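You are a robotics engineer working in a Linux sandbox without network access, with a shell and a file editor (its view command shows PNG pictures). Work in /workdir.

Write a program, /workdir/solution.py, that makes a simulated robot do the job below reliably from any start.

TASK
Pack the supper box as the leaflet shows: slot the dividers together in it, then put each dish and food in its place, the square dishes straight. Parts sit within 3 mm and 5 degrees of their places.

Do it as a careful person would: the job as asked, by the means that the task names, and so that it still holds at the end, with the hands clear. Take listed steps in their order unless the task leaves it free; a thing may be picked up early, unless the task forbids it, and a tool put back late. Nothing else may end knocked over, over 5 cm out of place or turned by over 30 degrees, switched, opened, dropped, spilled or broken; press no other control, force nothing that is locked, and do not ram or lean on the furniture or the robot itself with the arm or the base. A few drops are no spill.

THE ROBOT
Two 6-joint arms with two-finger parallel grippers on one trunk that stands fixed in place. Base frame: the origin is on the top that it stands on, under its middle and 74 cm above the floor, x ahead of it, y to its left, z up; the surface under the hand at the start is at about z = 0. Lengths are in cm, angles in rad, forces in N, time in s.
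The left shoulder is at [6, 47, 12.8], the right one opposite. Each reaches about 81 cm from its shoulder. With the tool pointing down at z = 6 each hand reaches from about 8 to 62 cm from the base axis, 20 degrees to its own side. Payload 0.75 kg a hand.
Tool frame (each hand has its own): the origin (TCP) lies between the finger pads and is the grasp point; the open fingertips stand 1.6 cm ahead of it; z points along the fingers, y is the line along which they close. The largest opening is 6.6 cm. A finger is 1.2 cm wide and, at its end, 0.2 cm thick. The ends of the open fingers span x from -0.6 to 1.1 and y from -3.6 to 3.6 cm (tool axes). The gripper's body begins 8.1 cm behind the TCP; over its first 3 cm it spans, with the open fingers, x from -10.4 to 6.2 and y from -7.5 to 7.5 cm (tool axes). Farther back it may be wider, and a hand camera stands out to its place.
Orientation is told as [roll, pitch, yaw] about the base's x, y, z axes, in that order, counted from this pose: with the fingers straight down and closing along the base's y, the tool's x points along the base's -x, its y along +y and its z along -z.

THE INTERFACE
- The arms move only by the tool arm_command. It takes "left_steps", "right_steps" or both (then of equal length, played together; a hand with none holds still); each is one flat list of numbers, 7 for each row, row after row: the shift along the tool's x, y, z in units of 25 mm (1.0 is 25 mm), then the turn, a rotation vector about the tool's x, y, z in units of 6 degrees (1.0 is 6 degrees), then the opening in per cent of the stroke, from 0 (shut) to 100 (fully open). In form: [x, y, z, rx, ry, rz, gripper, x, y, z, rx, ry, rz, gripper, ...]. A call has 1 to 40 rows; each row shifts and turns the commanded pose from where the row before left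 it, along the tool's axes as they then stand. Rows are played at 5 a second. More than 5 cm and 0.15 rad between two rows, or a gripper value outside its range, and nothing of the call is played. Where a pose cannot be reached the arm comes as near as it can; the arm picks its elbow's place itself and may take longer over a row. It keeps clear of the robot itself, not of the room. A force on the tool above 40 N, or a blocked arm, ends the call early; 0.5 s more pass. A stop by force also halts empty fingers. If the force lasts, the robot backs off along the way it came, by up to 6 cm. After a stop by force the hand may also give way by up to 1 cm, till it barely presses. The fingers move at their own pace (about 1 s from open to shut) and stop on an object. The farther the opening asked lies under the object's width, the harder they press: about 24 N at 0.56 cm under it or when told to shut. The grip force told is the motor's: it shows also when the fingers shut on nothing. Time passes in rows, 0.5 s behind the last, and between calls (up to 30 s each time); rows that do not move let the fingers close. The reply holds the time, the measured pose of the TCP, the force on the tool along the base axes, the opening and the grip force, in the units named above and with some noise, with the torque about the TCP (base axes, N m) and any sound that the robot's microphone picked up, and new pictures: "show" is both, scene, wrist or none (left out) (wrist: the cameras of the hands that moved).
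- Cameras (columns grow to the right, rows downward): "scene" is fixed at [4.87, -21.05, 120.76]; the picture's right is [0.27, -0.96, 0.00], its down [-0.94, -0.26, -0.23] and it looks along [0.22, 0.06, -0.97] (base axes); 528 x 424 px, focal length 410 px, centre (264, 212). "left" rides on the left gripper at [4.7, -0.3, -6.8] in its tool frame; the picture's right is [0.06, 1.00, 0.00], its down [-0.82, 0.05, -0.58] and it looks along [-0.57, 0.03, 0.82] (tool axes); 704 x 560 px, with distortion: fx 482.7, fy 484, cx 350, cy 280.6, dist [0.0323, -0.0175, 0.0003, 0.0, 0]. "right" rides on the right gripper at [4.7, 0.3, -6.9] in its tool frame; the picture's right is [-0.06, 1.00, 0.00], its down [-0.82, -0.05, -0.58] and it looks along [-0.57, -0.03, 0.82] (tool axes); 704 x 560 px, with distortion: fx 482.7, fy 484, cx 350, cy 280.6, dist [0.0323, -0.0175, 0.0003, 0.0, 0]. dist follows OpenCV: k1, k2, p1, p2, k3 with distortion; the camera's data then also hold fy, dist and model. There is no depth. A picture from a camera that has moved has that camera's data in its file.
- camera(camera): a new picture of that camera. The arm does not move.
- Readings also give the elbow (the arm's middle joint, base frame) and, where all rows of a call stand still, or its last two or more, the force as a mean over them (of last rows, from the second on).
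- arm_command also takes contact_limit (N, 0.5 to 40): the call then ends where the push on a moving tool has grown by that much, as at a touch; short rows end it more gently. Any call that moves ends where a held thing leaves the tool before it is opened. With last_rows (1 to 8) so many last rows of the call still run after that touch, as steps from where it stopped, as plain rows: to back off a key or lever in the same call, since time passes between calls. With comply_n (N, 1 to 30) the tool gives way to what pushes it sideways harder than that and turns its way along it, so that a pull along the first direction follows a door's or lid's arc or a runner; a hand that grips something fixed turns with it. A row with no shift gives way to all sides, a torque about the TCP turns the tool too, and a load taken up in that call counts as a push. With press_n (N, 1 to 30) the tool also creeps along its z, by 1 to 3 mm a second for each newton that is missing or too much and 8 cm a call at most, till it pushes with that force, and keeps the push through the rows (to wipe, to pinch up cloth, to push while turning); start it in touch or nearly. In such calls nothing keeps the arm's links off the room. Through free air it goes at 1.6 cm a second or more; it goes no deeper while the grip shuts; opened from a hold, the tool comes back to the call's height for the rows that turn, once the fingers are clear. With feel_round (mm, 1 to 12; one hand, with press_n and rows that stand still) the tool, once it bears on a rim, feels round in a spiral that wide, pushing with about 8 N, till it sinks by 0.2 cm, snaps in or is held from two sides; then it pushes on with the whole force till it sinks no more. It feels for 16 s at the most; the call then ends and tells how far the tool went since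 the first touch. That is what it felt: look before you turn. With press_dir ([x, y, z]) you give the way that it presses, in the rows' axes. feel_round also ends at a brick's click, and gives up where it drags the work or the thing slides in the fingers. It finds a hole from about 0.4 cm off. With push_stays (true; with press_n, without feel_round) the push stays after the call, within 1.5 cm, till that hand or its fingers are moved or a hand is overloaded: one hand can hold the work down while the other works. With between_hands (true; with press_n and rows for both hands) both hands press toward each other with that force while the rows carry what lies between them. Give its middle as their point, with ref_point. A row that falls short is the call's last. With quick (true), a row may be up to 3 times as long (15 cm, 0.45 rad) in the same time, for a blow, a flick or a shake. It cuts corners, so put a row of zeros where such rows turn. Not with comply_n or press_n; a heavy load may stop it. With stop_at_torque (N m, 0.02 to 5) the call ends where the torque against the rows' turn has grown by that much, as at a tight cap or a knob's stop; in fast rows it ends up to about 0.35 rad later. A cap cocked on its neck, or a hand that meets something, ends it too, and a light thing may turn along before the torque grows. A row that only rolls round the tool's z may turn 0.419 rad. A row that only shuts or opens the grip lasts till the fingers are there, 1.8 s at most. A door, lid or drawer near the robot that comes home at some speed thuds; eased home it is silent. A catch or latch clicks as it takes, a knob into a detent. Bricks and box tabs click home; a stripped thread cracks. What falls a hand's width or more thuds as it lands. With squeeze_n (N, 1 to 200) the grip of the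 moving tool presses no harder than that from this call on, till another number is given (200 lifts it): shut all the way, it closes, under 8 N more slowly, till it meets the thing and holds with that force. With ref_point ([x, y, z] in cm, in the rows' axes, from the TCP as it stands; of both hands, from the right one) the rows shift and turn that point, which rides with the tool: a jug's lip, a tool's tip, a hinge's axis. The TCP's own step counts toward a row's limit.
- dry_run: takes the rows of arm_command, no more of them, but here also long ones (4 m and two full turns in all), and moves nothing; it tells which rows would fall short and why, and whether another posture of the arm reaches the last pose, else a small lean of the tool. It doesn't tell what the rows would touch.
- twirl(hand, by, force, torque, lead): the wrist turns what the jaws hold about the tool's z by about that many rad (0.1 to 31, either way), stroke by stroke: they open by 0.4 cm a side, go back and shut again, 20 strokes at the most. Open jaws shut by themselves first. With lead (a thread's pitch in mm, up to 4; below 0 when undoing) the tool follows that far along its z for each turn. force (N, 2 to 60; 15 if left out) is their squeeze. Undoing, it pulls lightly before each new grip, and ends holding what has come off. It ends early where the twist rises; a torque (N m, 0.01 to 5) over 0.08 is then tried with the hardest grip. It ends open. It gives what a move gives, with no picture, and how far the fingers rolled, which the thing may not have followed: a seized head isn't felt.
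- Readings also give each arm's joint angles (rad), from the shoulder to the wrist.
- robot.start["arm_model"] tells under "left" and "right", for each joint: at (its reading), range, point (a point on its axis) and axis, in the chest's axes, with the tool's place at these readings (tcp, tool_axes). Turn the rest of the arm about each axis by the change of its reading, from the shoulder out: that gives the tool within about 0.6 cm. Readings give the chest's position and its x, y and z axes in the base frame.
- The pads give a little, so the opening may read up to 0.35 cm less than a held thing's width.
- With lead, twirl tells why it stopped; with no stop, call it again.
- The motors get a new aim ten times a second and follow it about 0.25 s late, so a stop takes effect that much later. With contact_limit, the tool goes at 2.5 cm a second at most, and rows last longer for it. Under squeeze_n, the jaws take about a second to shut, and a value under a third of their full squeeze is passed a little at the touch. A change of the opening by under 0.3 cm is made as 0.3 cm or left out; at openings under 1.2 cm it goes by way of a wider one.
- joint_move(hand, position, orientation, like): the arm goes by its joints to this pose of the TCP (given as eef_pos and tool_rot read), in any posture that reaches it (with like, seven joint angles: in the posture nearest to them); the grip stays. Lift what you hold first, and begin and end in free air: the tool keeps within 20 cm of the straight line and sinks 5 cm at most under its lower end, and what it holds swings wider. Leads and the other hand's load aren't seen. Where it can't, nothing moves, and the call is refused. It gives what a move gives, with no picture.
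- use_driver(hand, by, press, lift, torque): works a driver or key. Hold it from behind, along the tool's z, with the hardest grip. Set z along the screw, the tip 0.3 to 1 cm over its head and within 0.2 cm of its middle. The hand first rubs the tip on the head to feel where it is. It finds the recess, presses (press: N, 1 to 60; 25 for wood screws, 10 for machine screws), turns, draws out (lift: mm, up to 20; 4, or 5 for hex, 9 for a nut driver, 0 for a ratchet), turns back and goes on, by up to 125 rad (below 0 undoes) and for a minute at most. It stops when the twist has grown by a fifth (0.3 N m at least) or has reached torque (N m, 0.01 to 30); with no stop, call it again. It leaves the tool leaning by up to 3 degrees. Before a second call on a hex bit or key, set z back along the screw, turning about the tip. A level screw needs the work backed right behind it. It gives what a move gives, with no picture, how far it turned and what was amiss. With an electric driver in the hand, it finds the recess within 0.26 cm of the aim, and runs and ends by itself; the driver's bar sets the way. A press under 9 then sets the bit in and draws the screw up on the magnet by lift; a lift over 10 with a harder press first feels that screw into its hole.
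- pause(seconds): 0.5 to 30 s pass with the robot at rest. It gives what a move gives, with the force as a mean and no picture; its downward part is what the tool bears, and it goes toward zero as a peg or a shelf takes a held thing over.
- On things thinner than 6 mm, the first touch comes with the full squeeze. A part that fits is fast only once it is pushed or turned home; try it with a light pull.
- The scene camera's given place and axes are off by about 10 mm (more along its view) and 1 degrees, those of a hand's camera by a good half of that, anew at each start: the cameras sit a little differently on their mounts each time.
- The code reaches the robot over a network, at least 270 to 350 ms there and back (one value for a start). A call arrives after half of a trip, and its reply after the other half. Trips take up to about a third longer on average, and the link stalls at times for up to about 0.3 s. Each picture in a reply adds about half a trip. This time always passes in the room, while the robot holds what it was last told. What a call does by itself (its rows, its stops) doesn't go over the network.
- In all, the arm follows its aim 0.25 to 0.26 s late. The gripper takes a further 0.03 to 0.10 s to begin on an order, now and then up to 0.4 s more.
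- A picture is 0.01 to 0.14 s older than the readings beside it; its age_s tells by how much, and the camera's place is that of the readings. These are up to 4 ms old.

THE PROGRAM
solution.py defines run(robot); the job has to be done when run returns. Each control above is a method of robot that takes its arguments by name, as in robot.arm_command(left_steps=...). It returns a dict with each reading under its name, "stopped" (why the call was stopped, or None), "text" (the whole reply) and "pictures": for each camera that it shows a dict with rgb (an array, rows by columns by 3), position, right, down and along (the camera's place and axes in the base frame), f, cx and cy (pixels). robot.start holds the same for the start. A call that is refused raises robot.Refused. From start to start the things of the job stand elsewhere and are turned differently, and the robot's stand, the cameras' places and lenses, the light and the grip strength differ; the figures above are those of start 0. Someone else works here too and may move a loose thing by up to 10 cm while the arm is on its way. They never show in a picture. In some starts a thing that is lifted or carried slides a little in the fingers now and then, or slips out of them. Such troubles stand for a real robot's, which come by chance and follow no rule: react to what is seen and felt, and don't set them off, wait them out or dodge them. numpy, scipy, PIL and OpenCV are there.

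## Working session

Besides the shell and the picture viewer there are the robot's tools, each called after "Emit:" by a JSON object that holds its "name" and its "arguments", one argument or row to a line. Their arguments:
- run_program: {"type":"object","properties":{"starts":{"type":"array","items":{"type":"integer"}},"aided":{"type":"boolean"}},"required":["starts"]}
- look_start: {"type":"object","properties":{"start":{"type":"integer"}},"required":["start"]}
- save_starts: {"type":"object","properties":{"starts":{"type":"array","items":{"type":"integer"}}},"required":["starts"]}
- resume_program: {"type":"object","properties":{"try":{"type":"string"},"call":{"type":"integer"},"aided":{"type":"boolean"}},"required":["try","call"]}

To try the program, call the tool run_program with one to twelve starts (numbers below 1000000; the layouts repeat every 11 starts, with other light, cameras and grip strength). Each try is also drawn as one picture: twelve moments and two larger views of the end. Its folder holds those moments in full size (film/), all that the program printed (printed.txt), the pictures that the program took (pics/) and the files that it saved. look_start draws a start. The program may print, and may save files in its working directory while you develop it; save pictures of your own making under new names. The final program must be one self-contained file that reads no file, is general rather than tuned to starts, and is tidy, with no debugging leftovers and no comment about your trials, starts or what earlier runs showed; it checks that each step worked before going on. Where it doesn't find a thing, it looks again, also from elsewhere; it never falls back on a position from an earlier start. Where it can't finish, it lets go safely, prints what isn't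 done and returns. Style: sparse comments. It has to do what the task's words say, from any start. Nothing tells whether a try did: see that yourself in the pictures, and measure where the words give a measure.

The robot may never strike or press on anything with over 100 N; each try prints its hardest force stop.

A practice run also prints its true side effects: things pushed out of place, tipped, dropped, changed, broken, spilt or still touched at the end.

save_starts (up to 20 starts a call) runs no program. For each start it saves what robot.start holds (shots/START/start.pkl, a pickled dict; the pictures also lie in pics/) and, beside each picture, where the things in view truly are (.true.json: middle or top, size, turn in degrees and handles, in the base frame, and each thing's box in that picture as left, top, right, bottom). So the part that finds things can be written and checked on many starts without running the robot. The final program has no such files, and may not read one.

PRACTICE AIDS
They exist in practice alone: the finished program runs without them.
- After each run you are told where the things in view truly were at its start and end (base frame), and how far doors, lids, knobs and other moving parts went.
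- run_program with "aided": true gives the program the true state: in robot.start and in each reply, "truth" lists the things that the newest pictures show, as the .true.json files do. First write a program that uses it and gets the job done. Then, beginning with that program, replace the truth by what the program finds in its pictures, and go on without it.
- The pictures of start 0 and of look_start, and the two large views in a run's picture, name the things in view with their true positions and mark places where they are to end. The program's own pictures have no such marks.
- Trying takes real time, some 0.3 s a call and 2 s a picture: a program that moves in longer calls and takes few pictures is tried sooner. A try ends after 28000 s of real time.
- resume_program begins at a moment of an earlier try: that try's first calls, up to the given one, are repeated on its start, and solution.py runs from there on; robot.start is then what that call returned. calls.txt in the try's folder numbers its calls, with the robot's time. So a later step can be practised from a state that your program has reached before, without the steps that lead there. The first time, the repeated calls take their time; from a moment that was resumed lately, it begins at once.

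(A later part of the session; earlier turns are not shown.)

```bash
cd /workdir; wc -l src/*.py dev/*.py; cat src/70_job.py src/90_run.py
```

```text
   139 src/10_geometry.py
   215 src/20_arm.py
   201 src/30_view.py
    96 src/40_box.py
   229 src/50_things.py
   180 src/60_motion.py
   238 src/70_job.py
   315 src/80_packer.py
    38 src/90_run.py
    40 dev/ba1.py
    34 dev/base0.py
    11 dev/calls.py
    11 dev/crop.py
    33 dev/data.py
     7 dev/ed.py
    59 dev/fing.py
    98 dev/fit0.py
    41 dev/fitshape.py
    88 dev/harness.py
    15 dev/jit.py
    58 dev/kin.py
    71 dev/model0.py
    16 dev/mont.py
    24 dev/off.py
    15 dev/plot.py
    42 dev/rec.py
    14 dev/shapes0.py
    14 dev/show.py
  1655 dev/sol.py
    15 dev/tspot.py
    22 dev/tspot2.py
    20 dev/x1.py
  4054 total

# ---------------------------------------------------------------- the job

def grips(width, height, depth, offsets=(0,), attitude=np.eye(4), fee=0.0):
    """Tool poses in a thing's frame that reach depth beyond a point at height, with their widths and costs."""
    return [(attitude @ shift(along, 0, height) @ pointing(0, tilt * DEG) @ shift(z=depth), width,
             fee + (tilt / 35) ** 2 + (along / 5) ** 2)
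            for along in offsets for tilt in (0, 15, -15, 30, -30, 40, -40, 50, -50)]


class Thing:
    """Something to be packed: its place in the box, the ways to grip it, and where it was last seen."""

    def __init__(self, kind, x, y, raised, squeeze, ways, yaw=0.0):
        self.kind, self.squeeze = kind, squeeze
        self.place = flat(x, y, yaw, BOX_FLOOR + raised + kind.size[2] / 2)
        self.spins = turn(Z, np.arange(0, 6.28, kind.period or 15 * DEG))
        if kind is RADISH:
            self.spins = np.vstack([self.spins, self.spins @ UPSIDE_DOWN])
        tools, self.widths, self.fees = map(np.array, zip(*ways))
        self.grips = self.spins @ tools[:, None]
        self.divider = kind in (LONG_DIVIDER, SHORT_DIVIDER)
        # A divider is let go while it still stands proud, and only from a grip at its middle.
        self.drop = shift(z=2.4 * self.divider)
        self.ends = grid((-kind.size[0] / 2, kind.size[0] / 2), [0], [-kind.size[2] / 2])
        self.pose, self.sure, self.done, self.tries = None, False, False, 0


def supper():
    """The things in the order of the leaflet."""
    def dish_grips(width, rim, depth):
        return grips(width, rim, depth) + grips(width - 0.2, 0, 0.4, attitude=UPSIDE_DOWN, fee=6)

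    def slice_grips(kind):
        return grips(kind.size[1], 0.3, 0.25) + grips(kind.size[0], 0.3, 0.25, attitude=turn(Z, np.pi / 2), fee=0.7)

    def round_grips(width, height):
        return grips(width, height, 0.3) + grips(width, -height, 0.3, attitude=UPSIDE_DOWN, fee=6)

    strip = grips(0.6, 0.5, 0.7, (0, 6, -6))
    column, row, dish_floor = 9.2, 4.65, 0.52
    return [Thing(LONG_DIVIDER, 0, 0, 0, 200, strip),
            Thing(SHORT_DIVIDER, -4.6, 0, 0, 200, strip, np.pi / 2),
            Thing(SHORT_DIVIDER, 4.6, 0, 0, 200, strip, np.pi / 2),
            Thing(GREEN_DISH, column, row, 0, 10, dish_grips(5.6, 0.9, 0.6)),
            Thing(WHITE_DISH, 0, row, 0, 10, dish_grips(5.6, 0.9, 0.6)),
            Thing(BOWL, -column, row, 0, 10, dish_grips(5.3, 1.25, 0.8)),
            Thing(OMELETTE, column, row, dish_floor, 4, slice_grips(OMELETTE)),
            Thing(SALMON, 0, row, dish_floor, 4, slice_grips(SALMON)),
            Thing(RADISH, -column, row, dish_floor, 4, grips(3.5, 0.85, 0.3)),
            Thing(SWEET, column, -row, 0, 4, round_grips(4.8, -0.3)),
            Thing(POT, 0, -row, 0, 8, round_grips(3.75, -0.15)),
            Thing(RICE, -column, -row, 0, 4, round_grips(5.25, -0.1))]


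def strain(arm, tools):
    """How hard it is for an arm to come down to each tool pose; inf where it cannot."""
    joints, slant = arm.solve(np.array([tools, shift(z=TRAVEL_HEIGHT) @ tools])), np.abs(tools[..., 2, 1])
    good = within_limits(joints).all(0) & (np.ptp(joints, axis=0).max(-1) < 1) & (slant < 0.45)
    return np.where(good, stiffness(joints).sum(0) + 20 * slant ** 2, np.inf)


def stiffness(joints):
    """A cost that grows toward the ends of the joints' ranges."""
    return np.exp(np.minimum(np.abs(joints - (JOINT_LOW + JOINT_HIGH) / 2) - (JOINT_HIGH - JOINT_LOW) / 2, 1) / 0.15).sum(-1)


def cheapest(costs):
    return np.unravel_index(np.argmin(costs), np.shape(costs))


class Finder(Cell):
    """Keeps track of the box and the things."""

    def __init__(self, robot):
        super().__init__(robot)
        self.things, self.fixtures = supper(), []

    def obstacles(self, but=None, sure=False):
        things = [thing for thing in self.things if thing is not but and thing.pose is not None and thing.sure >= sure]
        return (carried(self.box, BOX_WALLS) + self.fixtures
                + [part for thing in things for part in carried(thing.pose, thing.kind.blocks)])

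    def in_box(self, pose):
        return (np.abs((inverse(self.box) @ pose)[:2, 3]) < np.array(BOX_INSIDE) / 2 + 1).all()

    def miss(self, thing):
        """The shift and turn of a thing from its place."""
        steps = np.array([offset(self.box @ thing.place @ spin, thing.pose) for spin in thing.spins])
        return steps[length(steps[:, 3:]).argmin()]

    def slotted(self, thing, pose):
        """For each end of a divider at a pose, whether it is in its slot."""
        ends = np.abs(moved(inverse(self.box @ thing.place) @ pose, thing.ends) - thing.ends * [0, 0, 1])
        near = np.abs(ends - thing.ends[1] * [1, 0, 0]) < [1, 0.35, SLOT_DEPTH - 0.2]
        return near.all(1) & thing.divider & (lean(pose) < 20 * DEG)

    def in_place(self, thing):
        """What has been put right more often is judged by limits nearer to those of the task."""
        step, slack = self.miss(thing), min(0.14 + 0.035 * thing.tries, 0.29)
        note('miss', thing.kind.name, step[:3], step[3:] / DEG, thing.tries)
        if thing.divider:
            return self.slotted(thing, thing.pose).all() and moved(thing.pose, thing.ends)[:, 2].max() < BOX_FLOOR + slack
        return (length(step[:2]) < slack and abs(step[2]) < 0.4 and length(step[3:5]) < 12 * DEG
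                and abs(step[5]) * bool(thing.kind.period) < 16 * slack * DEG)

    def awkwardness(self, box):
        """How hard the places are to reach; the box looks the same from both ends."""
        return sum(min((strain(arm, box @ thing.place @ thing.grips).min(1) + thing.fees * thing.widths).min()
                       for arm in self.arms) for thing in self.things[3:])

    def take_stock(self):
        """Calibrates, then notes where everything seems to be."""
        views = self.calibrate() or self.calibrate() or self.calibrate()
        if not views:
            raise Trouble('the arms could not be calibrated on the box')
        self.box = min(self.box, self.box @ turn(Z, np.pi), key=self.awkwardness)
        leaflet, share = spot_leaflet(views)
        if share < 0.6:
            views = self.survey(3, views)
            leaflet, share = spot_leaflet(views)
        note('leaflet', leaflet, share)
        stand = carried(leaflet, LEAFLET_STAND)
        if share > 0.4:
            self.furniture = stand + PANTRY_CORNERS
        taken = [(self.box, np.array([14.4, 9.9, BOX_HEIGHT]))] + stand + POLE + STANDS
        for _, pose in BOARD.spot(views, taken, 2)[:1]:
            self.fixtures += carried(pose, BOARD.blocks)
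        for score, pose in FULL_RACK.spot(views, taken, 4)[:1]:
            note('rack', pose, score)
            self.fixtures += carried(pose, [RACK])
            taken += carried(pose, FULL_RACK.blocks)
            for thing, (_, y) in zip(self.things, RACK_SLOTS):
                thing.pose = pose @ shift(y=y)
        found = [(score, thing, pose) for thing in self.things[3:] for score, pose in thing.kind.spot(views, taken, 4)]
        for _, thing, pose in sorted(found, key=first, reverse=True):
            if thing.pose is None and all(other.pose is None or length((other.pose - pose)[:2, 3]) > 3
                                          for other in self.things):
                thing.pose = pose
        for thing in self.things[3:]:
            try:
                self.locate(thing)
            except Trouble as trouble:
                print(f'Taking stock: {trouble}.')

    def anchor(self, view):
        """Corrects the camera pose of a picture by the box in it."""
        screens = [part for thing in self.things if thing.pose is not None and not thing.divider
                   for part in carried(thing.pose, thing.kind.blocks)]
        screens += [part for arm in self.arms if arm.held for part in carried(arm.load(), arm.held.kind.blocks)]
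        screens = carried(inverse(self.box), screens)
        divided = all(thing.pose is not None and self.in_box(thing.pose) for thing in self.things[:3])
        seen, share, matches = refine(self.box, [0.4, 0.4, 0.15, 0.005, 0.005, 0.012], (25, 12, 6, 3, 3), [(view, view.camera)],
                                      functools.partial(match_box, blocks=screens, divided=divided))
        step = offset(self.box, seen)
        note('anchor', view, share, matches[0].sought, step[:3], step[3:] / DEG)
        if share < 0.4 or length(step[:2]) > 1 or abs(step[5]) > 3 * DEG:
            self.find_box()
            raise Trouble('the box was not where it had been')
        view.correction = self.box @ inverse(seen)

    def as_read(self, view, pose):
        """Where a pose in the box lies by the readings of the arm that took the picture."""
        if self.in_box(pose):
            self.anchor(view)
        return inverse(view.correction) @ pose

    def move_box(self, box):
        for thing in self.things:
            if thing.pose is not None and self.in_box(thing.pose):
                thing.pose = box @ inverse(self.box) @ thing.pose
        self.box = box

    def find_box(self):
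        arms = [arm for arm in self.nearer(self.box[:3, 3]) if not arm.held]
        for spread in (1, 1.5):
            views = self.inspect(moved(self.box, BOX_RIM * [spread, spread, 1]), 32 * spread, arms, [])
            for start in filter(np.any, [self.box, spot_box(views)]):
                start = start @ turn(Z, np.pi * (start[:2, 0] @ self.box[:2, 0] < 0))
                box, share, _ = refine(start, [2, 2, 0, 0, 0, 0.1], (45, 25, 12, 6, 3, 3),
                                       [(view, view.camera) for view in views], match_box, 0.1)
                note('find_box', share, offset(self.box, box))
                if share > 0.6:
                    return self.move_box(box)
        raise Trouble('the box was not found again')

    def inspect(self, points, distance, arms, blocks, axis=np.zeros(3)):
        """Two pictures of the points from different sides."""
        for elevation, farther in ((60, 8), (35, 22)):
            for arm in arms:
                self.park(self.other(arm))
                top = self.look(arm, points, (distance, distance + farther), (elevation, 90), blocks)
                side = top and self.look(arm, points, (distance, distance + 20), (35, 75), blocks, top, axis)
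                if side:
                    return [top, side]
        raise Trouble('no camera can look there')

    def examine(self, thing, pose):
        """Looks for a thing at and around a pose; tells whether it is there."""
        kind, blocks, boxed = thing.kind, self.obstacles(thing, sure=True), self.in_box(pose)
        views = self.inspect(moved(pose, corners(kind.size + [1.5, 1.5, 0])), 18 + 0.45 * kind.size[0],
                             self.nearer(pose[:3, 3]), blocks, pose[:3, 0] * thing.divider)
        for view in views if boxed else ():
            self.anchor(view)
        if self.slotted(thing, pose).any():
            upright = flat(*pose[:2, 3], heading(pose), pose[2, 3]) @ turn(Y, -np.arcsin(pose[2, 0]))
            fits = [kind.fit_strip(views, start, 0.1, blocks) for start in (upright, self.box @ thing.place)]
            options = [(share * kind.colouring(views, found, blocks), found) for found, share in fits]
        else:
            options = [kind.confirm(views, pose, blocks)]
        if max(options, key=first)[0] < (0.5 if boxed else 0.75):
            options += kind.spot(views, blocks, 2, length(MAP - pose[:3, 3]) < 14)
        if thing.divider:
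            spine = grid(np.linspace(-8, 8, 9), [0], [1])
            options = [(score * (np.median(distance_to(blocks, moved(found, spine)[:, None])) > 0.3), found)
                       for score, found in options]
        score, found = max(options, key=first)
        note('examine', kind, views, score, found)
        if score < 0.4:
            return False
        thing.pose, thing.sure = found, length((found - pose)[:3, 3]) < 3
        drift = np.mean([offset(self.box, inverse(view.correction) @ self.box) for view in views], 0)
        self.move_box(self.box @ flat(*drift[[0, 1, 5]] / 2))
        return True

    def locate(self, thing):
        """Finds a thing where it was last, else nearby, else anywhere on the table."""
        last = thing.pose
        if last is not None and self.examine(thing, last):
            return
        thing.pose = None
        for count in (0, 2, 4)[last is None:]:
            views = self.survey(count) if count else self.inspect(last[:3, 3] + grid((-12, 0, 12), (-12, 0, 12), [0]), 36,
                                                                  self.nearer(last[:3, 3]), [])
            for score, pose in thing.kind.spot(views, self.obstacles(thing, sure=True), 4)[:1 + count // 2]:
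                if score > 0.15 and self.examine(thing, pose):
                    return
        raise Trouble(f'the {thing.kind.name} was not found')

    def pack_all(self):
        """Packs everything, then goes over it again until nothing needs a touch."""
        for thing in self.things:
            self.pack(thing)
        for _ in range(3):
            for thing in self.things:
                thing.tries += 1
            if not any([self.pack(thing) for thing in self.things if not thing.divider]):
                break

    def let_go(self, arm):
        """Sets down what an arm still holds and folds it away."""
        self.rise(arm)
        if arm.held:
            spot = self.relay(arm)
            if spot:
                self.put(arm, *spot)
            else:
                arm.press(0, 8)
                self.release(arm, 1)
                self.rise(arm)
        self.park(arm)


def run(robot):
    packer = Packer(robot)
    try:
        packer.take_stock()
        packer.pack_all()
        print('The supper box is packed.')
    except Trouble as trouble:
        print(f'Giving up: {trouble}. Not in place:', ', '.join(thing.kind.name for thing in packer.things if not thing.done))
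    for arm in packer.arms:
        try:
            packer.let_go(arm)
        except Trouble as trouble:
            print(f'The {arm.name} arm is not folded away: {trouble}.')
```

```bash
cd /workdir; sed -n 1,420p src/80_packer.py
```

```text
SHAKES = np.array([(0, 0, 0), (1, 0, 0), (-1, 0, 0), (0, 0, 0), (0, 1, 0), (0, -1, 0), (0, 0, 0)])


class Packer(Finder):
    """Moves the things to their places."""

    def effort(self, arm, tools, widths, thing):
        """The cost of each tool pose (inf where it is barred) and the gap around the hand there."""
        costs, blocks = strain(arm, tools), self.obstacles(thing)
        gaps = np.full(costs.shape, -1.0)
        for width in np.unique(widths):
            chosen = np.isfinite(costs) & (widths == width)
            if chosen.any():
                points, radii = hand_balls(width + 0.4, fine=True)
                points = moved(tools[chosen], points)
                near = [part for part in blocks if distance_to([part], points[:, 0]) < 20]
                leeway = self.leeway(*arm.balls(arm.solve(tools[chosen])))
                free = ((points[..., 2] - radii).min(-1) > 0.05) & (leeway > 0.1)
                gaps[chosen] = np.where(free, distance_to(near, points, radii), -1)
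                costs[chosen] += np.maximum(2 - leeway, 0) ** 2
        costs += 4 * np.maximum(0.8 - gaps, 0) ** 2 + 15 * np.maximum(0.1 - gaps, 0)
        return np.where(gaps > -0.18, costs, np.inf), gaps

    def onward(self, thing):
        """The cost of getting a thing to its place for each arm and way to grip it, and that of a detour."""
        tools = self.box @ thing.drop @ thing.place @ thing.grips
        costs = np.array([self.effort(arm, tools, thing.widths[:, None], thing)[0].min(1) for arm in self.arms])
        costs[:, thing.divider & (np.abs(thing.grips[:, 0, 0, 3]) > 2)] = np.inf
        detour = (costs + thing.fees).min() + (6 if thing.divider else 2.5)
        if np.isinf(detour):
            raise Trouble(f'the place of the {thing.kind.name} is out of reach')
        return dict(zip(self.arms, thing.fees + np.minimum(costs, detour))), detour

    def above(self, arm, tool):
        centres, radii = arm.balls(arm.solve(tool))
        return shift(z=max(TRAVEL_HEIGHT + 0.6 - (centres[:, 2] - radii).min(), 0)) @ tool

    def rise(self, arm):
        """Lifts a hand. A divider that is in a slot is left there, since it would lift the box."""
        if arm.held and self.slotted(arm.held, arm.load()).any():
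            self.release(arm, 1)
        tool = self.above(arm, arm.tool())
        if tool[2, 3] > arm.tool()[2, 3] + 0.5:
            arm.slide(tool, learn=0)

    def choose(self, thing):
        """The arm, grip, width and opening that promise most."""
        options = []
        for arm, onward in self.onward(thing)[0].items():
            costs, gaps = self.effort(arm, thing.pose @ thing.grips, thing.widths[:, None], thing)
            costs += onward[:, None] + self.random.uniform(0, 0.3, costs.shape)
            way, spin = cheapest(costs)
            opening = min(thing.widths[way] + 0.4 + np.clip(gaps[way, spin], 0, 1.6), FULL_OPENING)
            options.append((costs[way, spin], arm, thing.grips[way, spin], thing.widths[way], opening))
        cost, *choice = min(options, key=first)
        note('choose', thing.kind.name, [option[0] for option in options], choice[0].name, lean(choice[1] @ UPSIDE_DOWN) / DEG, choice[1][:3, 3], choice[2:])
        if np.isinf(cost):
            raise Trouble(f'the {thing.kind.name} is out of reach')
        return choice

    def take(self, arm, thing, pose, grip, width, standoff, doubt=0.4):
        """From the standoff, looks at a thing once more, goes in and grips it."""
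        kind, view = thing.kind, self.snap(arm)
        spread = [0.1 if thing.divider else doubt, doubt, 0.05, 0.01, 0.01, doubt / kind.radius]
        seen, share = kind.fit([view], pose, spread, (30, 14, 6, 3, 3), self.obstacles(thing), 0, level(pose))
        note('take', kind, view, share, kind.colouring([view], seen), seen, offset(pose, seen))
        if share < 0.4 or kind.colouring([view], seen) < 0.3:
            raise Trouble(f'the {kind.name} was not where it had been')
        if doubt < 0.1 or not kind.period:
            seen = shift(*(seen - pose)[:3, 3] * (doubt > 0.1)) @ pose
        arm.settle(standoff @ seen @ grip, np.eye(4), corners((1, width, 0)), 0.15)
        arm.nudge(seen @ grip, 3)
        arm.set_jaws(0, thing.squeeze)
        note('gripped', arm.opening, width, offset(seen @ grip, arm.tool()))
        if abs(arm.opening - width + 0.1) > min(0.6, 0.7 * width):
            arm.set_jaws(min(width + 1.5, FULL_OPENING))
            raise Trouble(f'the {kind.name} was not gripped well')
        # The pads centre the thing along their closing line only.
        arm.hold = shift(*offset(arm.tool(), seen @ grip)[:3] * [1, 0, 1]) @ inverse(grip)
        arm.held, arm.width, thing.pose = thing, width, None

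    def pick(self, thing):
        thing.sure, boxed = False, self.in_box(thing.pose)
        arm, grip, width, opening = self.choose(thing)
        self.park(self.other(arm))
        arm.jaws = opening
        self.travel(arm, arm.solve(self.above(arm, thing.pose @ grip)))
        pose = self.as_read(self.snap(arm), thing.pose) if boxed else thing.pose
        standoff = shift(z=moved(pose, thing.kind.points)[:, 2].max() + 1 - (pose @ grip)[2, 3])
        arm.slide(standoff @ pose @ grip)
        self.take(arm, thing, pose, grip, width, standoff, 0.08 if boxed else 0.4)
        self.rise(arm)

    def release(self, arm, gap):
        thing = arm.held
        arm.held, thing.pose = None, arm.load()
        thing.tries += self.in_box(thing.pose) and not thing.divider
        arm.set_jaws(min(arm.width + 0.4 + np.clip(gap, 0, 1), FULL_OPENING))

    def gauge(self, arm):
        """Measures with an arm's own camera how a thing sits in its hand; returns the picture."""
        kind, view = arm.held.kind, self.snap(arm)
        seen, share = kind.fit([view], arm.load(), [0.3, 0.1, 0.2, 0.02, 0.1, 0.03], (40, 20, 10, 5, 3, 3),
                               play=0, frame=arm.tool())
        note('gauge', kind, view, share, seen, (inverse(arm.tool()) @ seen - arm.hold)[:3, 3], offset(arm.load(), seen)[3:] / DEG)
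        if share > 0.4:
            arm.hold = inverse(arm.tool()) @ seen
        return view

    def watch(self, arm, anchored):
        """Measures with the other arm's camera how a thing sits in the hand; tells how far off it was."""
        thing, kind, pose = arm.held, arm.held.kind, arm.load()
        blocks = self.obstacles(thing) * anchored
        points = np.vstack([moved(pose, kind.hull * [1, 1, 0.9])] + [moved(self.box, BOX_RIM)] * anchored)
        views = self.inspect(points, 20 + 0.3 * kind.size[0], [self.other(arm)], [], pose[:3, 0] * thing.divider)
        if anchored:
            for view in views:
                self.anchor(view)
            seen, share = kind.fit_strip(views, pose, 0.5, blocks)
        else:
            seen, share = kind.fit(views, pose, [0.5, 0.5, 0.4, 0.05, 0.05, 0.03], (30, 14, 6, 3, 3), play=0.1)
        note('watch', kind, views, share, seen, offset(pose, seen)[:3], offset(pose, seen)[3:] / DEG)
        if share < 0.4:
            raise Trouble(f'the {kind.name} cannot be seen in the hand')
        arm.hold = inverse(arm.tool()) @ seen
        return np.abs(moved(inverse(pose) @ seen, thing.ends) - thing.ends).max(0)

    def put(self, arm, place, gap):
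        thing, kind = arm.held, arm.held.kind
        self.park(self.other(arm))
        self.travel(arm, arm.solve(self.above(arm, place @ inverse(arm.hold))))
        aim = self.as_read(self.gauge(arm), place)
        arm.slide(shift(z=BOX_HEIGHT + 0.7 - kind.foot(aim)) @ aim @ inverse(arm.hold))
        arm.settle(shift(z=0.4) @ aim, arm.hold, corners(kind.size * [0.7, 0.7, 0]), [0.07, 0.07, 0.2])
        arm.nudge(aim @ inverse(arm.hold), 2)
        note('put', offset(aim, arm.load()))
        self.release(arm, gap)
        thing.pose = place
        self.rise(arm)

    def shake_down(self, arm, tool, axes, play, depth):
        """Rubs a divider about on the ribs, along and across, so that it drops between them, and pushes it on."""
        arm.slide(*[shift(*axes[:3, :3] @ step) @ tool for step in play * SHAKES], learn=0, pace=0.4)
        note('shaken', axes[:3, :3].T @ (arm.tool() - tool)[:3, 3], arm.reply[arm.name + '_ft_force'])
        arm.press(tool[2, 3] - depth, 18)

    def insert(self, arm, place):
        """Starts a divider in its slots, once the other arm has seen it right above them."""
        thing, mouth = arm.held, shift(z=SLOT_DEPTH - 0.45) @ place
        self.travel(arm, arm.solve(self.above(arm, place @ inverse(arm.hold))))
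        arm.slide(shift(z=2.4) @ mouth @ inverse(arm.hold))
        for k in range(5):
            change = self.watch(arm, True)
            arm.settle(shift(z=1.1) @ mouth, arm.hold, thing.ends, [0.05, 0.06, 0.15])
            note('hover', moved(inverse(place) @ arm.load(), thing.ends) - thing.ends, change)
            if k and (change < [0.15, 0.15, 0.4]).all():
                break
        self.shake_down(arm, mouth @ inverse(arm.hold), place, 0.3, 0.6)
        self.watch(arm, True)
        note('ends', moved(inverse(place) @ arm.load(), thing.ends) - thing.ends)
        if not self.slotted(thing, arm.load()).any():
            raise Trouble(f'the {thing.kind.name} did not enter its slots')
        self.rise(arm)

    def come_over(self, thing, spot, yaws, depth, opening):
        """Brings open fingers over a spot on a divider; returns the arm and the tool pose at depth beyond it."""
        tools = spot @ np.array([pointing(yaw * DEG, tilt * DEG) @ shift(z=depth) for yaw in yaws for tilt in range(-45, 46, 5)])
        costs = np.array([self.effort(arm, shift(z=0.5) @ tools, opening, thing)[0] + 10 * (1 + tools[:, 2, 2])
                          for arm in self.arms])
        which, best = cheapest(costs)
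        arm, thing.sure = self.arms[which], False
        note('over', costs.min(), arm.name, lean(tools[best] @ UPSIDE_DOWN) / DEG)
        if np.isinf(costs.min()):
            raise Trouble(f'the edge of the {thing.kind.name} is out of reach')
        thing.tries += 1
        self.park(self.other(arm))
        arm.jaws = opening
        self.travel(arm, arm.solve(shift(z=2.5) @ self.above(arm, tools[best])))
        return arm, self.as_read(self.snap(arm), tools[best])

    def coax(self, thing):
        """Grips the end of a divider that has missed its slot and works it in."""
        place, end = self.box @ thing.place, thing.ends[self.slotted(thing, thing.pose).argmin()]
        seen = moved(inverse(place) @ thing.pose, end[None])[0]
        lack = place[:3, :3] @ ([np.sign(seen[0]) * abs(end[0]), 0, end[2] + SLOT_DEPTH - 0.6] - seen)
        note('coax', seen)
        arm, tool = self.come_over(thing, thing.pose @ shift(end[0] - 2.5 * np.sign(end[0]), 0, 0.8), (0, 180), 0.5, 2.5)
        arm.settle(shift(z=2.2) @ tool, np.eye(4), np.zeros((1, 3)), 0.15)
        arm.slide(tool, learn=0)
        try:
            arm.set_jaws(0)
            self.shake_down(arm, shift(*lack) @ tool, place, 0.5, 0.5)
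        finally:
            arm.set_jaws(2.5)
        thing.pose = shift(*lack / 2) @ thing.pose
        self.rise(arm)

    def seat(self, thing):
        """Pushes a divider home with both fingertips on its edge, where it stands highest."""
        place = self.box @ thing.place
        slope = thing.pose[2, 0] * np.sign(thing.pose[:3, 0] @ place[:3, 0])
        along = np.clip(slope * thing.ends[1, 0] ** 2, -3.2, 3.2)
        proud = thing.pose[2, 3] - place[2, 3] + slope * along + abs(slope) * FULL_OPENING / 2
        note('seat', along, proud)
        arm, tool = self.come_over(thing, place @ shift(along, 0, SLOT_DEPTH / 2), (90, -90), 0, FULL_OPENING)
        arm.settle(shift(z=proud + 0.7) @ tool, np.eye(4), corners((0, FULL_OPENING, 0)), 0.15)
        arm.slide(shift(z=proud - 0.2) @ tool, learn=0)
        arm.press(tool[2, 3] - 0.8, min(18 + 4 * thing.tries, 30))
        thing.pose = shift(z=np.clip(arm.tool()[2, 3] - tool[2, 3], 0, SLOT_DEPTH - 0.5)) @ self.box @ thing.place
        self.rise(arm)

    def relay(self, arm):
        """A free place on the table from which a thing gets on best, and the gap there; None if there is none."""
        thing = arm.held
        spots = self.random.uniform([8, -45, -np.pi], [58, 45, np.pi], (1500, 3))
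        poses = np.array([flat(*spot, thing.kind.size[2] / 2) for spot in spots])
        blocks = self.obstacles(thing) + self.furniture + POLE + STANDS
        poses = poses[distance_to(blocks, poses[:, None, :3, 3]) > thing.kind.radius + 2.5]
        poses = poses[np.isfinite(strain(arm, poses @ inverse(arm.hold)))][:150]
        costs, gaps = self.effort(arm, poses @ inverse(arm.hold), arm.width, thing)
        costs += np.min([(strain(other, poses[:, None, None] @ thing.grips).min(2) + onward).min(1)
                         for other, onward in self.onward(thing)[0].items()], 0)
        note('relay', len(poses), costs.min(initial=np.inf))
        return (poses[costs.argmin()], gaps[costs.argmin()]) if np.isfinite(costs).any() else None

    def meeting(self, giver):
        """The giver's joints, and a grip and width for the other hand, for a handover in the air."""
        thing, taker = giver.held, self.other(giver)
        mine, radii = hand_balls(giver.opening + 1)
        theirs = moved(giver.hold @ thing.grips, np.array([hand_balls(width + 2)[0] for width in thing.widths])[:, None])
        apart = np.min([(length(theirs - centre) - radii - radius).min(-1) for centre, radius in zip(mine, radii)], 0)
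        fees = self.onward(thing)[0][taker][:, None] + np.maximum(3 - apart, 0) + np.where(apart > 1, 0, np.inf)
        ways, spins = np.unravel_index(np.argsort(fees, None)[:40], fees.shape)
        poses = np.array([shift(*self.random.uniform([18, -20, 14], [45, 20, 32])) @ turn(Z, self.random.uniform(0, 2 * np.pi))
                          @ motion(np.r_[0, 0, 0, self.random.normal(0, self.random.choice([0.1, 1]), 3)]) for _ in range(3000)])
        joints = giver.solve(poses @ inverse(giver.hold))
        poses, joints = poses[within_limits(joints)], joints[within_limits(joints)]
        tools = poses[:, None] @ thing.grips[ways, spins]
        reaches = taker.solve(np.array([tools, tools @ shift(z=-8)]))
        costs = np.where(within_limits(reaches).all(0), stiffness(reaches).sum(0), np.inf)
        costs += fees[ways, spins] + (2 * stiffness(joints) + 1 - poses[:, 2, 2])[:, None]
        for k, j in zip(*np.unravel_index(np.argsort(costs, None)[:300], costs.shape)):
            if (np.isfinite(costs[k, j]) and self.room(taker, reaches[1, k, j], mate=joints[k]) > 1
                    and self.room(giver, joints[k], mate=reaches[1, k, j]) > 1):
                note('meeting', costs[k, j], apart[ways[j], spins[j]], poses[k][:3, 3], lean(poses[k]) / DEG)
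                return joints[k], thing.grips[ways[j], spins[j]], thing.widths[ways[j]]
        raise Trouble(f'the {thing.kind.name} cannot be handed over')

    def hand_over(self, giver):
        thing, taker = giver.held, self.other(giver)
        joints, grip, width = self.meeting(giver)
        self.park(taker)
        self.travel(giver, joints)
        self.watch(giver, False)
        pose, taker.jaws = giver.load(), min(width + 2.2, FULL_OPENING)
        tool = pose @ grip
        self.travel(taker, taker.solve(tool @ shift(z=-8)))
        standoff = shift(*-(1 - moved(inverse(grip), thing.kind.points)[:, 2].min().clip(-3, 0)) * tool[:3, 2])
        taker.slide(standoff @ tool)
        self.take(taker, thing, pose, grip, width, standoff)
        self.release(giver, 1)
        thing.pose = None
        giver.slide(giver.tool() @ shift(z=-7), learn=0)

    def deliver(self, arm):
        """Takes what an arm holds to its place, or passes it on."""
        thing = arm.held
        places = self.box @ thing.place @ thing.spins
        costs, gaps = self.effort(arm, thing.drop @ places @ inverse(arm.hold), arm.width, thing)
        best = costs.argmin()
        note('deliver', thing.kind.name, arm.name, costs[best], gaps[best])
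        if costs[best] < self.onward(thing)[1] + 1 and not (thing.divider and abs(inverse(arm.hold)[0, 3]) > 3):
            return self.insert(arm, places[best]) if thing.divider else self.put(arm, places[best], gaps[best])
        spot = None if thing.divider else self.relay(arm)
        return self.put(arm, *spot) if spot else self.hand_over(arm)

    def recover(self):
        """Notes a lost load and lifts the hands."""
        for arm in self.arms:
            if arm.held:
                arm.play([arm.aimed()] * 4)
                if arm.opening < 0.3 * arm.width:
                    thing, pose = arm.held, level(arm.load())
                    arm.held, thing.pose = None, thing.kind.resting(pose, 0)
            try:
                self.rise(arm)
            except Trouble as trouble:
                print(f'Lifting the hand: {trouble}.')

    def pack(self, thing):
        """Works on a thing until it is seen in its place; tells whether it needed a touch."""
        tries, thing.sure, thing.done = thing.tries, thing.sure and not thing.done, False
        for _ in range(30):
            note('step', self, thing)
            try:
                holders = [arm for arm in self.arms if arm.held]
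                if holders:
                    self.deliver(holders[0])
                elif not thing.sure:
                    self.locate(thing)
                elif self.in_place(thing):
                    thing.done = True
                    return thing.tries > tries
                elif self.slotted(thing, thing.pose).all():
                    self.seat(thing)
                elif self.slotted(thing, thing.pose).any():
                    self.coax(thing)
                else:
                    self.pick(thing)
            except Trouble as trouble:
                print(f'Packing the {thing.kind.name}: {trouble}.')
                self.recover()
        raise Trouble(f'the {thing.kind.name} is not in its place')
```

```bash
cd /workdir; cat src/10_geometry.py src/20_arm.py
```

```text
"""Packs the supper box: dividers, then dishes, then foods, as the leaflet shows.

Each arm first calibrates its joints and its camera on the rim of the box. Things are then
found by colour, located by fitting their outlines, and checked after they are put down.
Lengths are in cm, angles in rad, poses are 4 x 4 matrices; the table top is z = 0.
"""
import functools
import itertools
from dataclasses import dataclass, field

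import cv2
import numpy as np
from scipy.spatial.transform import Rotation

DEG = np.pi / 180
X, Y, Z = range(3)


class Trouble(Exception):
    """A step did not work out."""


# ---------------------------------------------------------------- geometry

def first(pair):
    return pair[0]


def shift(x=0.0, y=0.0, z=0.0):
    pose = np.eye(4)
    pose[:3, 3] = x, y, z
    return pose


def turn(axis, angle):
    """Rotation about a coordinate axis, for one angle or an array of them."""
    i, j = (axis + 1) % 3, (axis + 2) % 3
    pose = np.zeros(np.shape(angle) + (4, 4))
    pose[..., axis, axis] = pose[..., 3, 3] = 1
    pose[..., i, i] = pose[..., j, j] = np.cos(angle)
    pose[..., j, i] = np.sin(angle)
    pose[..., i, j] = -pose[..., j, i]
    return pose


def motion(step):
    """The pose of a shift and a rotation vector."""
    pose = shift(*step[:3])
    pose[:3, :3] = cv2.Rodrigues(np.array(step[3:], float))[0]
    return pose


def inverse(pose):
    return np.linalg.inv(pose)


def offset(start, end):
    """The shift and rotation vector that lead from start to end, in the axes of start."""
    step = inverse(start) @ end
    return np.r_[step[:3, 3], Rotation.from_matrix(step[:3, :3]).as_rotvec()]


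def moved(pose, points):
    return points @ np.swapaxes(pose[..., :3, :3], -1, -2) + pose[..., None, :3, 3]


def flat(x, y, yaw, z=0.0):
    return shift(x, y, z) @ turn(Z, yaw)


def heading(pose):
    return np.arctan2(pose[1, 0], pose[0, 0])


def level(pose):
    return flat(*pose[:2, 3], heading(pose))


def lean(pose):
    return np.arccos(np.clip(pose[2, 2], -1, 1))


def length(vectors):
    return np.linalg.norm(vectors, axis=-1)


def unit(vectors):
    return vectors / np.maximum(length(vectors), 1e-9)[..., None]


def grid(*axes):
    return np.array(list(itertools.product(*axes)), float)


def corners(size):
    return grid(*[(-s / 2, s / 2) for s in size])


def carried(pose, blocks):
    return [(pose @ at, half) for at, half in blocks]


def block(x, y, z, *half):
    """A box from its middle and three half sizes, or an upright cylinder from a radius and a half height."""
    return shift(x, y, z), np.array(half, float)


def distance_to(blocks, centres, radii=0.0):
    """The least distance of each set of balls from the blocks."""
    least = np.full(centres.shape[:-2], np.inf)
    for pose, half in blocks:
        local = np.abs(moved(inverse(pose), centres))
        beyond = (local if len(half) == 3 else np.stack([length(local[..., :2]), local[..., 2]], -1)) - half
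        least = np.minimum(least, (length(np.maximum(beyond, 0)) + np.minimum(beyond.max(-1), 0) - radii).min(-1))
    return least


def blocked(blocks, eyes, points):
    """For each eye and point, whether a block lies between them."""
    hit = np.zeros(np.broadcast_shapes(eyes.shape, points.shape)[:-1], bool)
    for pose, half in blocks:
        half = half if len(half) == 3 else half[[0, 0, 1]] * [0.9, 0.9, 1]
        start, end = moved(inverse(pose), eyes), moved(inverse(pose), points)
        times = (np.array([-half, half]).reshape(2, *[1] * hit.ndim, 3) - start) / (end - start + 1e-9)
        hit |= np.maximum(times.min(0).max(-1), 0) < np.minimum(times.max(0).min(-1), 0.99)
    return hit


def robust_fit(misses, start, spread, tolerance, rounds=5):
    """Gauss-Newton with Cauchy weights and a prior of the given widths about zero."""
    values = np.array(start, float)
    for _ in range(rounds):
        errors = misses(values)
        slopes = np.array([misses(values + step) - errors for step in np.diag(spread) * 1e-4]) * 1e4
        weighted = slopes / (tolerance ** 2 + errors ** 2)
        values -= spread * np.linalg.solve(weighted @ slopes.T + np.eye(len(values)),
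                                           weighted @ errors + values / spread)
    return values


# ---------------------------------------------------------------- arm

# The tool frame used here has its origin between the fingertips.
TIP = shift(0.36, 0, 1.55)
UPPER_ARM, FOREARM, WRIST = (5.96, 0, 30.0), 30.0, 19.97
JOINT_LOW = np.array([-2.9, -1.3, 0.6, -1.6, 0.25, -2.95])
JOINT_HIGH = np.array([2.9, 1.16, 2.75, 1.6, 2.1, 2.95])
DEAD_BAND = np.array([0.13, 0.7, 0.4, 0.1, 0.12, 0.06]) * DEG
STIFFNESS = np.array([200, 230, 230, 90, 115, 40]) * 100  # N cm per rad
ROW_UNITS = np.array([2.5] * 3 + [6 * DEG] * 3)
FULL_OPENING = 6.6
PARKED = np.array([0.0, -0.55, 2.0, 0.0, 1.45, 0.0])

# One finger as cross-sections: z, least and most x, inner and outer y from the pad.
FINGER = np.array([[0.0, -0.51, 0.5, 0.0, 0.17], [-5.2, -2.37, 1.52, 0.51, 2.47],
                   [-6.0, -2.7, 2.2, 0.58, 2.6], [-7.2, -3.15, 2.55, 0.65, 2.7]])
# Rail, camera, motor and bracket of the gripper as balls: x, y, z, radius.
GRIPPER = np.array([(-0.4, y, -11.8, 2.6) for y in np.linspace(-5.8, 5.8, 5)]
                   + [(-0.4, y, -8.8, 2.2) for y in (-4.4, -2, 2, 4.4)]
                   + [(4.8, 0, -9.4, 1.4), (2.6, 0, -10.2, 1.2), (-8.2, 0, -14.6, 3.2), (-4.5, 0, -15.5, 2.2),
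                      (-0.4, 0, -15.5, 3.4), (-0.4, 0, -19, 3.6), (-0.4, 0, -22, 4.2)])


def links(joints):
    """Upper arm, forearm and TCP as seen from the shoulder."""
    q = np.moveaxis(joints, -1, 0)
    upper = turn(Z, q[0]) @ turn(Y, q[1])
    fore = upper @ shift(*UPPER_ARM) @ turn(Y, q[2])
    tcp = fore @ shift(z=FOREARM) @ turn(Z, q[3]) @ turn(Y, q[4]) @ turn(Z, q[5]) @ shift(z=WRIST)
    return upper, fore, tcp


def joints_for(tcp):
    wrist = tcp[..., :3, 3] - WRIST * tcp[..., :3, 2]
    upper, crook = np.hypot(UPPER_ARM[0], UPPER_ARM[2]), np.arctan2(UPPER_ARM[0], UPPER_ARM[2])
    bend = np.arccos(np.clip((length(wrist) ** 2 - upper ** 2 - FOREARM ** 2) / (2 * upper * FOREARM), -1, 1))
    waist = np.arctan2(wrist[..., 1], wrist[..., 0])
    shoulder = (np.arctan2(length(wrist[..., :2]), wrist[..., 2]) - crook
                - np.arctan2(FOREARM * np.sin(bend), upper + FOREARM * np.cos(bend)))
    rest = turn(Y, -shoulder - bend - crook) @ turn(Z, -waist) @ tcp
    return np.stack([waist, shoulder, bend + crook, np.arctan2(rest[..., 1, 2], rest[..., 0, 2]),
                     np.arccos(np.clip(rest[..., 2, 2], -1, 1)), np.arctan2(rest[..., 2, 1], -rest[..., 2, 0])], -1)


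def outreach(joints):
    """How far the wrist is from the waist's axis."""
    shoulder, elbow = joints[..., 1], joints[..., 2]
    return UPPER_ARM[0] * np.cos(shoulder) + UPPER_ARM[2] * np.sin(shoulder) + FOREARM * np.sin(shoulder + elbow)


def within_limits(joints):
    return ((joints > JOINT_LOW) & (joints < JOINT_HIGH)).all(-1) & (outreach(joints) > 8)


def bearing(joints):
    """How far the aim must lead the joints for each newton with which the hand is to push down."""
    return (links(joints)[2] - links(joints + 1e-5 * np.eye(6))[2])[:, 2, 3] / 1e-5 / STIFFNESS


def pointing(yaw, tilt=0.0):
    """Fingers down, then tipped about their closing axis toward the heading yaw."""
    return turn(Z, yaw) @ turn(Y, np.pi - tilt)


def finger_points(opening, sides, depths, across=2):
    x0, x1, y0, y1 = (np.interp(depths, -FINGER[:, 0], column) for column in FINGER.T[1:])
    return np.vstack([np.c_[x, side * (opening / 2 + y), -np.asarray(depths)]
                      for side in sides for x in np.linspace(x0, x1, across) for y in (y0, y1)])


def hand_balls(opening, fine=False):
    depths = np.r_[np.linspace(0, 4, 11), 5.2, 7.2] if fine else np.linspace(0, 7.2, 7)
    points = finger_points(opening, (1, -1), depths, 2 + fine)
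    return np.vstack([points, GRIPPER[:, :3]]), np.r_[np.zeros(len(points)), GRIPPER[:, 3]]


class Arm:
    """One arm with its camera. Its joints have friction, so each is led beyond its goal."""

    def __init__(self, robot, name):
        self.robot, self.name = robot, name
        self.shoulder = shift(6, 47 if name == 'left' else -47, 12.8)
        self.read(robot.start)
        picture = robot.start['pictures'][name]
        camera = shift(*picture['position'])
        camera[:3, :3] = Rotation.from_matrix(np.c_[picture['right'], picture['down'], picture['along']]).as_matrix()
        self.given_mount = inverse(self.tcp @ TIP) @ camera
        self.lens = np.array([[picture['f'], 0, picture['cx']], [0, picture['fy'], picture['cy']], [0, 0, 1]])
        self.size = picture['rgb'].shape[1::-1]
        self.undistortion = cv2.initUndistortRectifyMap(self.lens, np.array(picture['dist'], float), None,
                                                        self.lens, self.size, cv2.CV_32FC1)
        self.set_errors(np.zeros(18))
        self.aim, self.sag, self.way = self.tcp, np.zeros(6), np.zeros(6)
        self.jaws = self.opening
        self.held, self.hold, self.width = None, None, None
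        self.gain = np.full(3, 1 / 150)

    def set_errors(self, errors):
        """Joint zeros, the stand and the camera mount, six numbers each."""
        self.errors = errors
        self.base = self.shoulder @ motion(errors[6:12])
        self.mount = motion(errors[12:]) @ self.given_mount

    def read(self, reply):
        self.reply = reply
        self.tcp = shift(*reply[self.name + '_eef_pos']) @ np.diag([-1.0, 1, -1, 1])
        self.tcp[:3, :3] = Rotation.from_euler('xyz', reply[self.name + '_tool_rot']).as_matrix() @ self.tcp[:3, :3]
        self.joints = joints_for(inverse(self.shoulder) @ self.tcp)
        self.opening = reply[self.name + '_opening']

    def tool(self, joints=None):
        """Where the fingertips truly are at these readings."""
        return self.base @ links((self.joints if joints is None else joints) + self.errors[:6])[2] @ TIP

    def load(self):
        return self.tool() @ self.hold

    def solve(self, tool):
        return joints_for(inverse(self.base) @ tool @ inverse(TIP)) - self.errors[:6]

    def balls(self, joints=None):
        """Centres and radii of balls that cover the load, the hand, the forearm and the upper arm."""
        upper, fore, tcp = (self.base @ link
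                            for link in links((self.joints if joints is None else joints) + self.errors[:6]))
        along, (hand, radii) = np.linspace(0.15, 1, 6)[:, None], hand_balls(self.opening)
        load = moved(self.hold, self.held.kind.hull) if self.held else np.zeros((0, 3))
        centres = np.concatenate([moved(tcp @ TIP, np.vstack([load, hand])),
                                  moved(fore, along * [0, 0, FOREARM]), moved(upper, along * UPPER_ARM)], -2)
        return centres, np.r_[np.zeros(len(load)), radii, np.full(12, 4.5)]

    def play(self, aims, **options):
        """Sends joint aims as rows."""
        for k in range(0, len(aims), 40):
            aim, steps = self.aim, []
            for joints in aims[k:k + 40]:
                row = np.round(offset(aim, self.shoulder @ links(joints)[2]) / ROW_UNITS, 4)
                aim = aim @ motion(row * ROW_UNITS)
                steps += [*row.tolist(), round(float(np.clip(self.jaws / FULL_OPENING, 0, 1)) * 100, 1)]
            try:
                self.read(self.robot.arm_command(**{self.name + '_steps': steps}, **options))
            except self.robot.Refused as refusal:
                raise Trouble(f'a move of the {self.name} arm was refused ({refusal})') from refusal
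            self.aim = aim
            if self.reply['stopped'] or 'out of reach' in self.reply['text']:
                self.aim, self.way = self.tcp, np.zeros(6)
                raise Trouble(f'the {self.name} arm was stopped ({self.reply["stopped"] or "out of reach"})')

    def aimed(self):
        return joints_for(inverse(self.shoulder) @ self.aim)

    def follow(self, path, pace=3.5, learn=0.0, force=0.0):
        """Goes through the joint positions of path at pace cm a row, pushing down with force."""
        aims, here, last = [], self.joints, self.aimed()
        for goal in path:
            self.way = np.where(np.abs(goal - here) > 0.03 * DEG, np.sign(goal - here), self.way)
            here, aim = goal, goal + self.sag + self.way * DEAD_BAND + force * bearing(goal)
            steps = np.diff(links(np.linspace(last, aim, 21))[2], axis=0) * 20
            rows = max(length(steps[:, :3, 3]).max() / pace, length(steps[:, :3, :3].reshape(20, 9)).max() / 0.195)
            aims += list(np.linspace(last, aim, int(rows) + 2)[1:])
            last = aim
        self.play(aims)
        self.sag = np.clip(self.sag + learn * (here - self.joints), -3 * DEG, 3 * DEG)

    def line(self, start, end):
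        step = offset(start, end)
        parts = int(max(length(step[:3]) / 1.5, length(step[3:]) / 0.1)) + 1
        return self.solve(np.array([start @ motion(step * k / parts) for k in range(1, parts + 1)]))

    def slide(self, *tools, pace=1.2, learn=0.7, force=0.0):
        """Goes through the tool poses on straight lines."""
        path = np.vstack([self.line(*pair) for pair in zip((self.tool(),) + tools, tools)])
        if np.abs(np.diff(np.vstack([self.joints, path]), axis=0)).max() > 0.6:
            raise Trouble(f'the {self.name} arm has no straight way')
        self.follow(path, pace, learn, force)

    def nudge(self, tool, tries=1):
        """Shifts the aim by what the hand lacks to tool, which leaves the friction in the joints as it is."""
        for _ in range(tries):
            step = (self.shoulder @ links(self.solve(tool))[2] - self.tcp)[:3, 3]
            if length(step) < 0.15:
                break
            rows = int(length(step) / 0.5) + 1
            aims = np.array([shift(*step * k / rows) @ self.aim for k in range(1, rows + 1)])
            self.play(joints_for(inverse(self.shoulder) @ aims))

    def settle(self, pose, hold, points, slack, tries=6):
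        """Comes down until the points of a thing at hold in the hand are within slack of their places at pose."""
        tool = pose @ inverse(hold)
        for k in range(tries):
            self.slide(shift(z=0.4) @ tool, tool, learn=0.5 if k else 0.7)
            miss = moved(inverse(pose) @ self.tool() @ hold, points) - points
            note('settle', self.name, k, np.abs(miss).max(0))
            if (np.abs(miss) < np.multiply(slack, 1 + k / 6)).all():
                break

    def press(self, lowest, most):
        """Pushes straight down, with up to most newtons, till the fingertips are at lowest or sink no more."""
        start, force = self.tool(), 6
        while force <= most and self.tool()[2, 3] > lowest and self.reply[self.name + '_ft_force'][2] < 29:
            height = self.tool()[2, 3]
            joints = self.solve(shift(z=height - 0.25 - start[2, 3]) @ start)
            self.play(np.linspace(self.aimed(), joints + self.sag + force * bearing(joints), 4)[1:])
            force += 4 * (height - self.tool()[2, 3] < 0.15)
            note('press', force, (self.tool() - start)[:3, 3], self.reply[self.name + '_ft_force'])
        self.play(np.linspace(self.aimed(), self.joints + self.sag, 4)[1:])

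    def set_jaws(self, opening, squeeze=200):
        self.jaws = opening
        self.play([self.aimed()] * 2, squeeze_n=squeeze)

    def picture(self):
        self.play([self.aimed()], show='wrist')
        return View(self, self.reply['pictures'][self.name]['rgb'])
```

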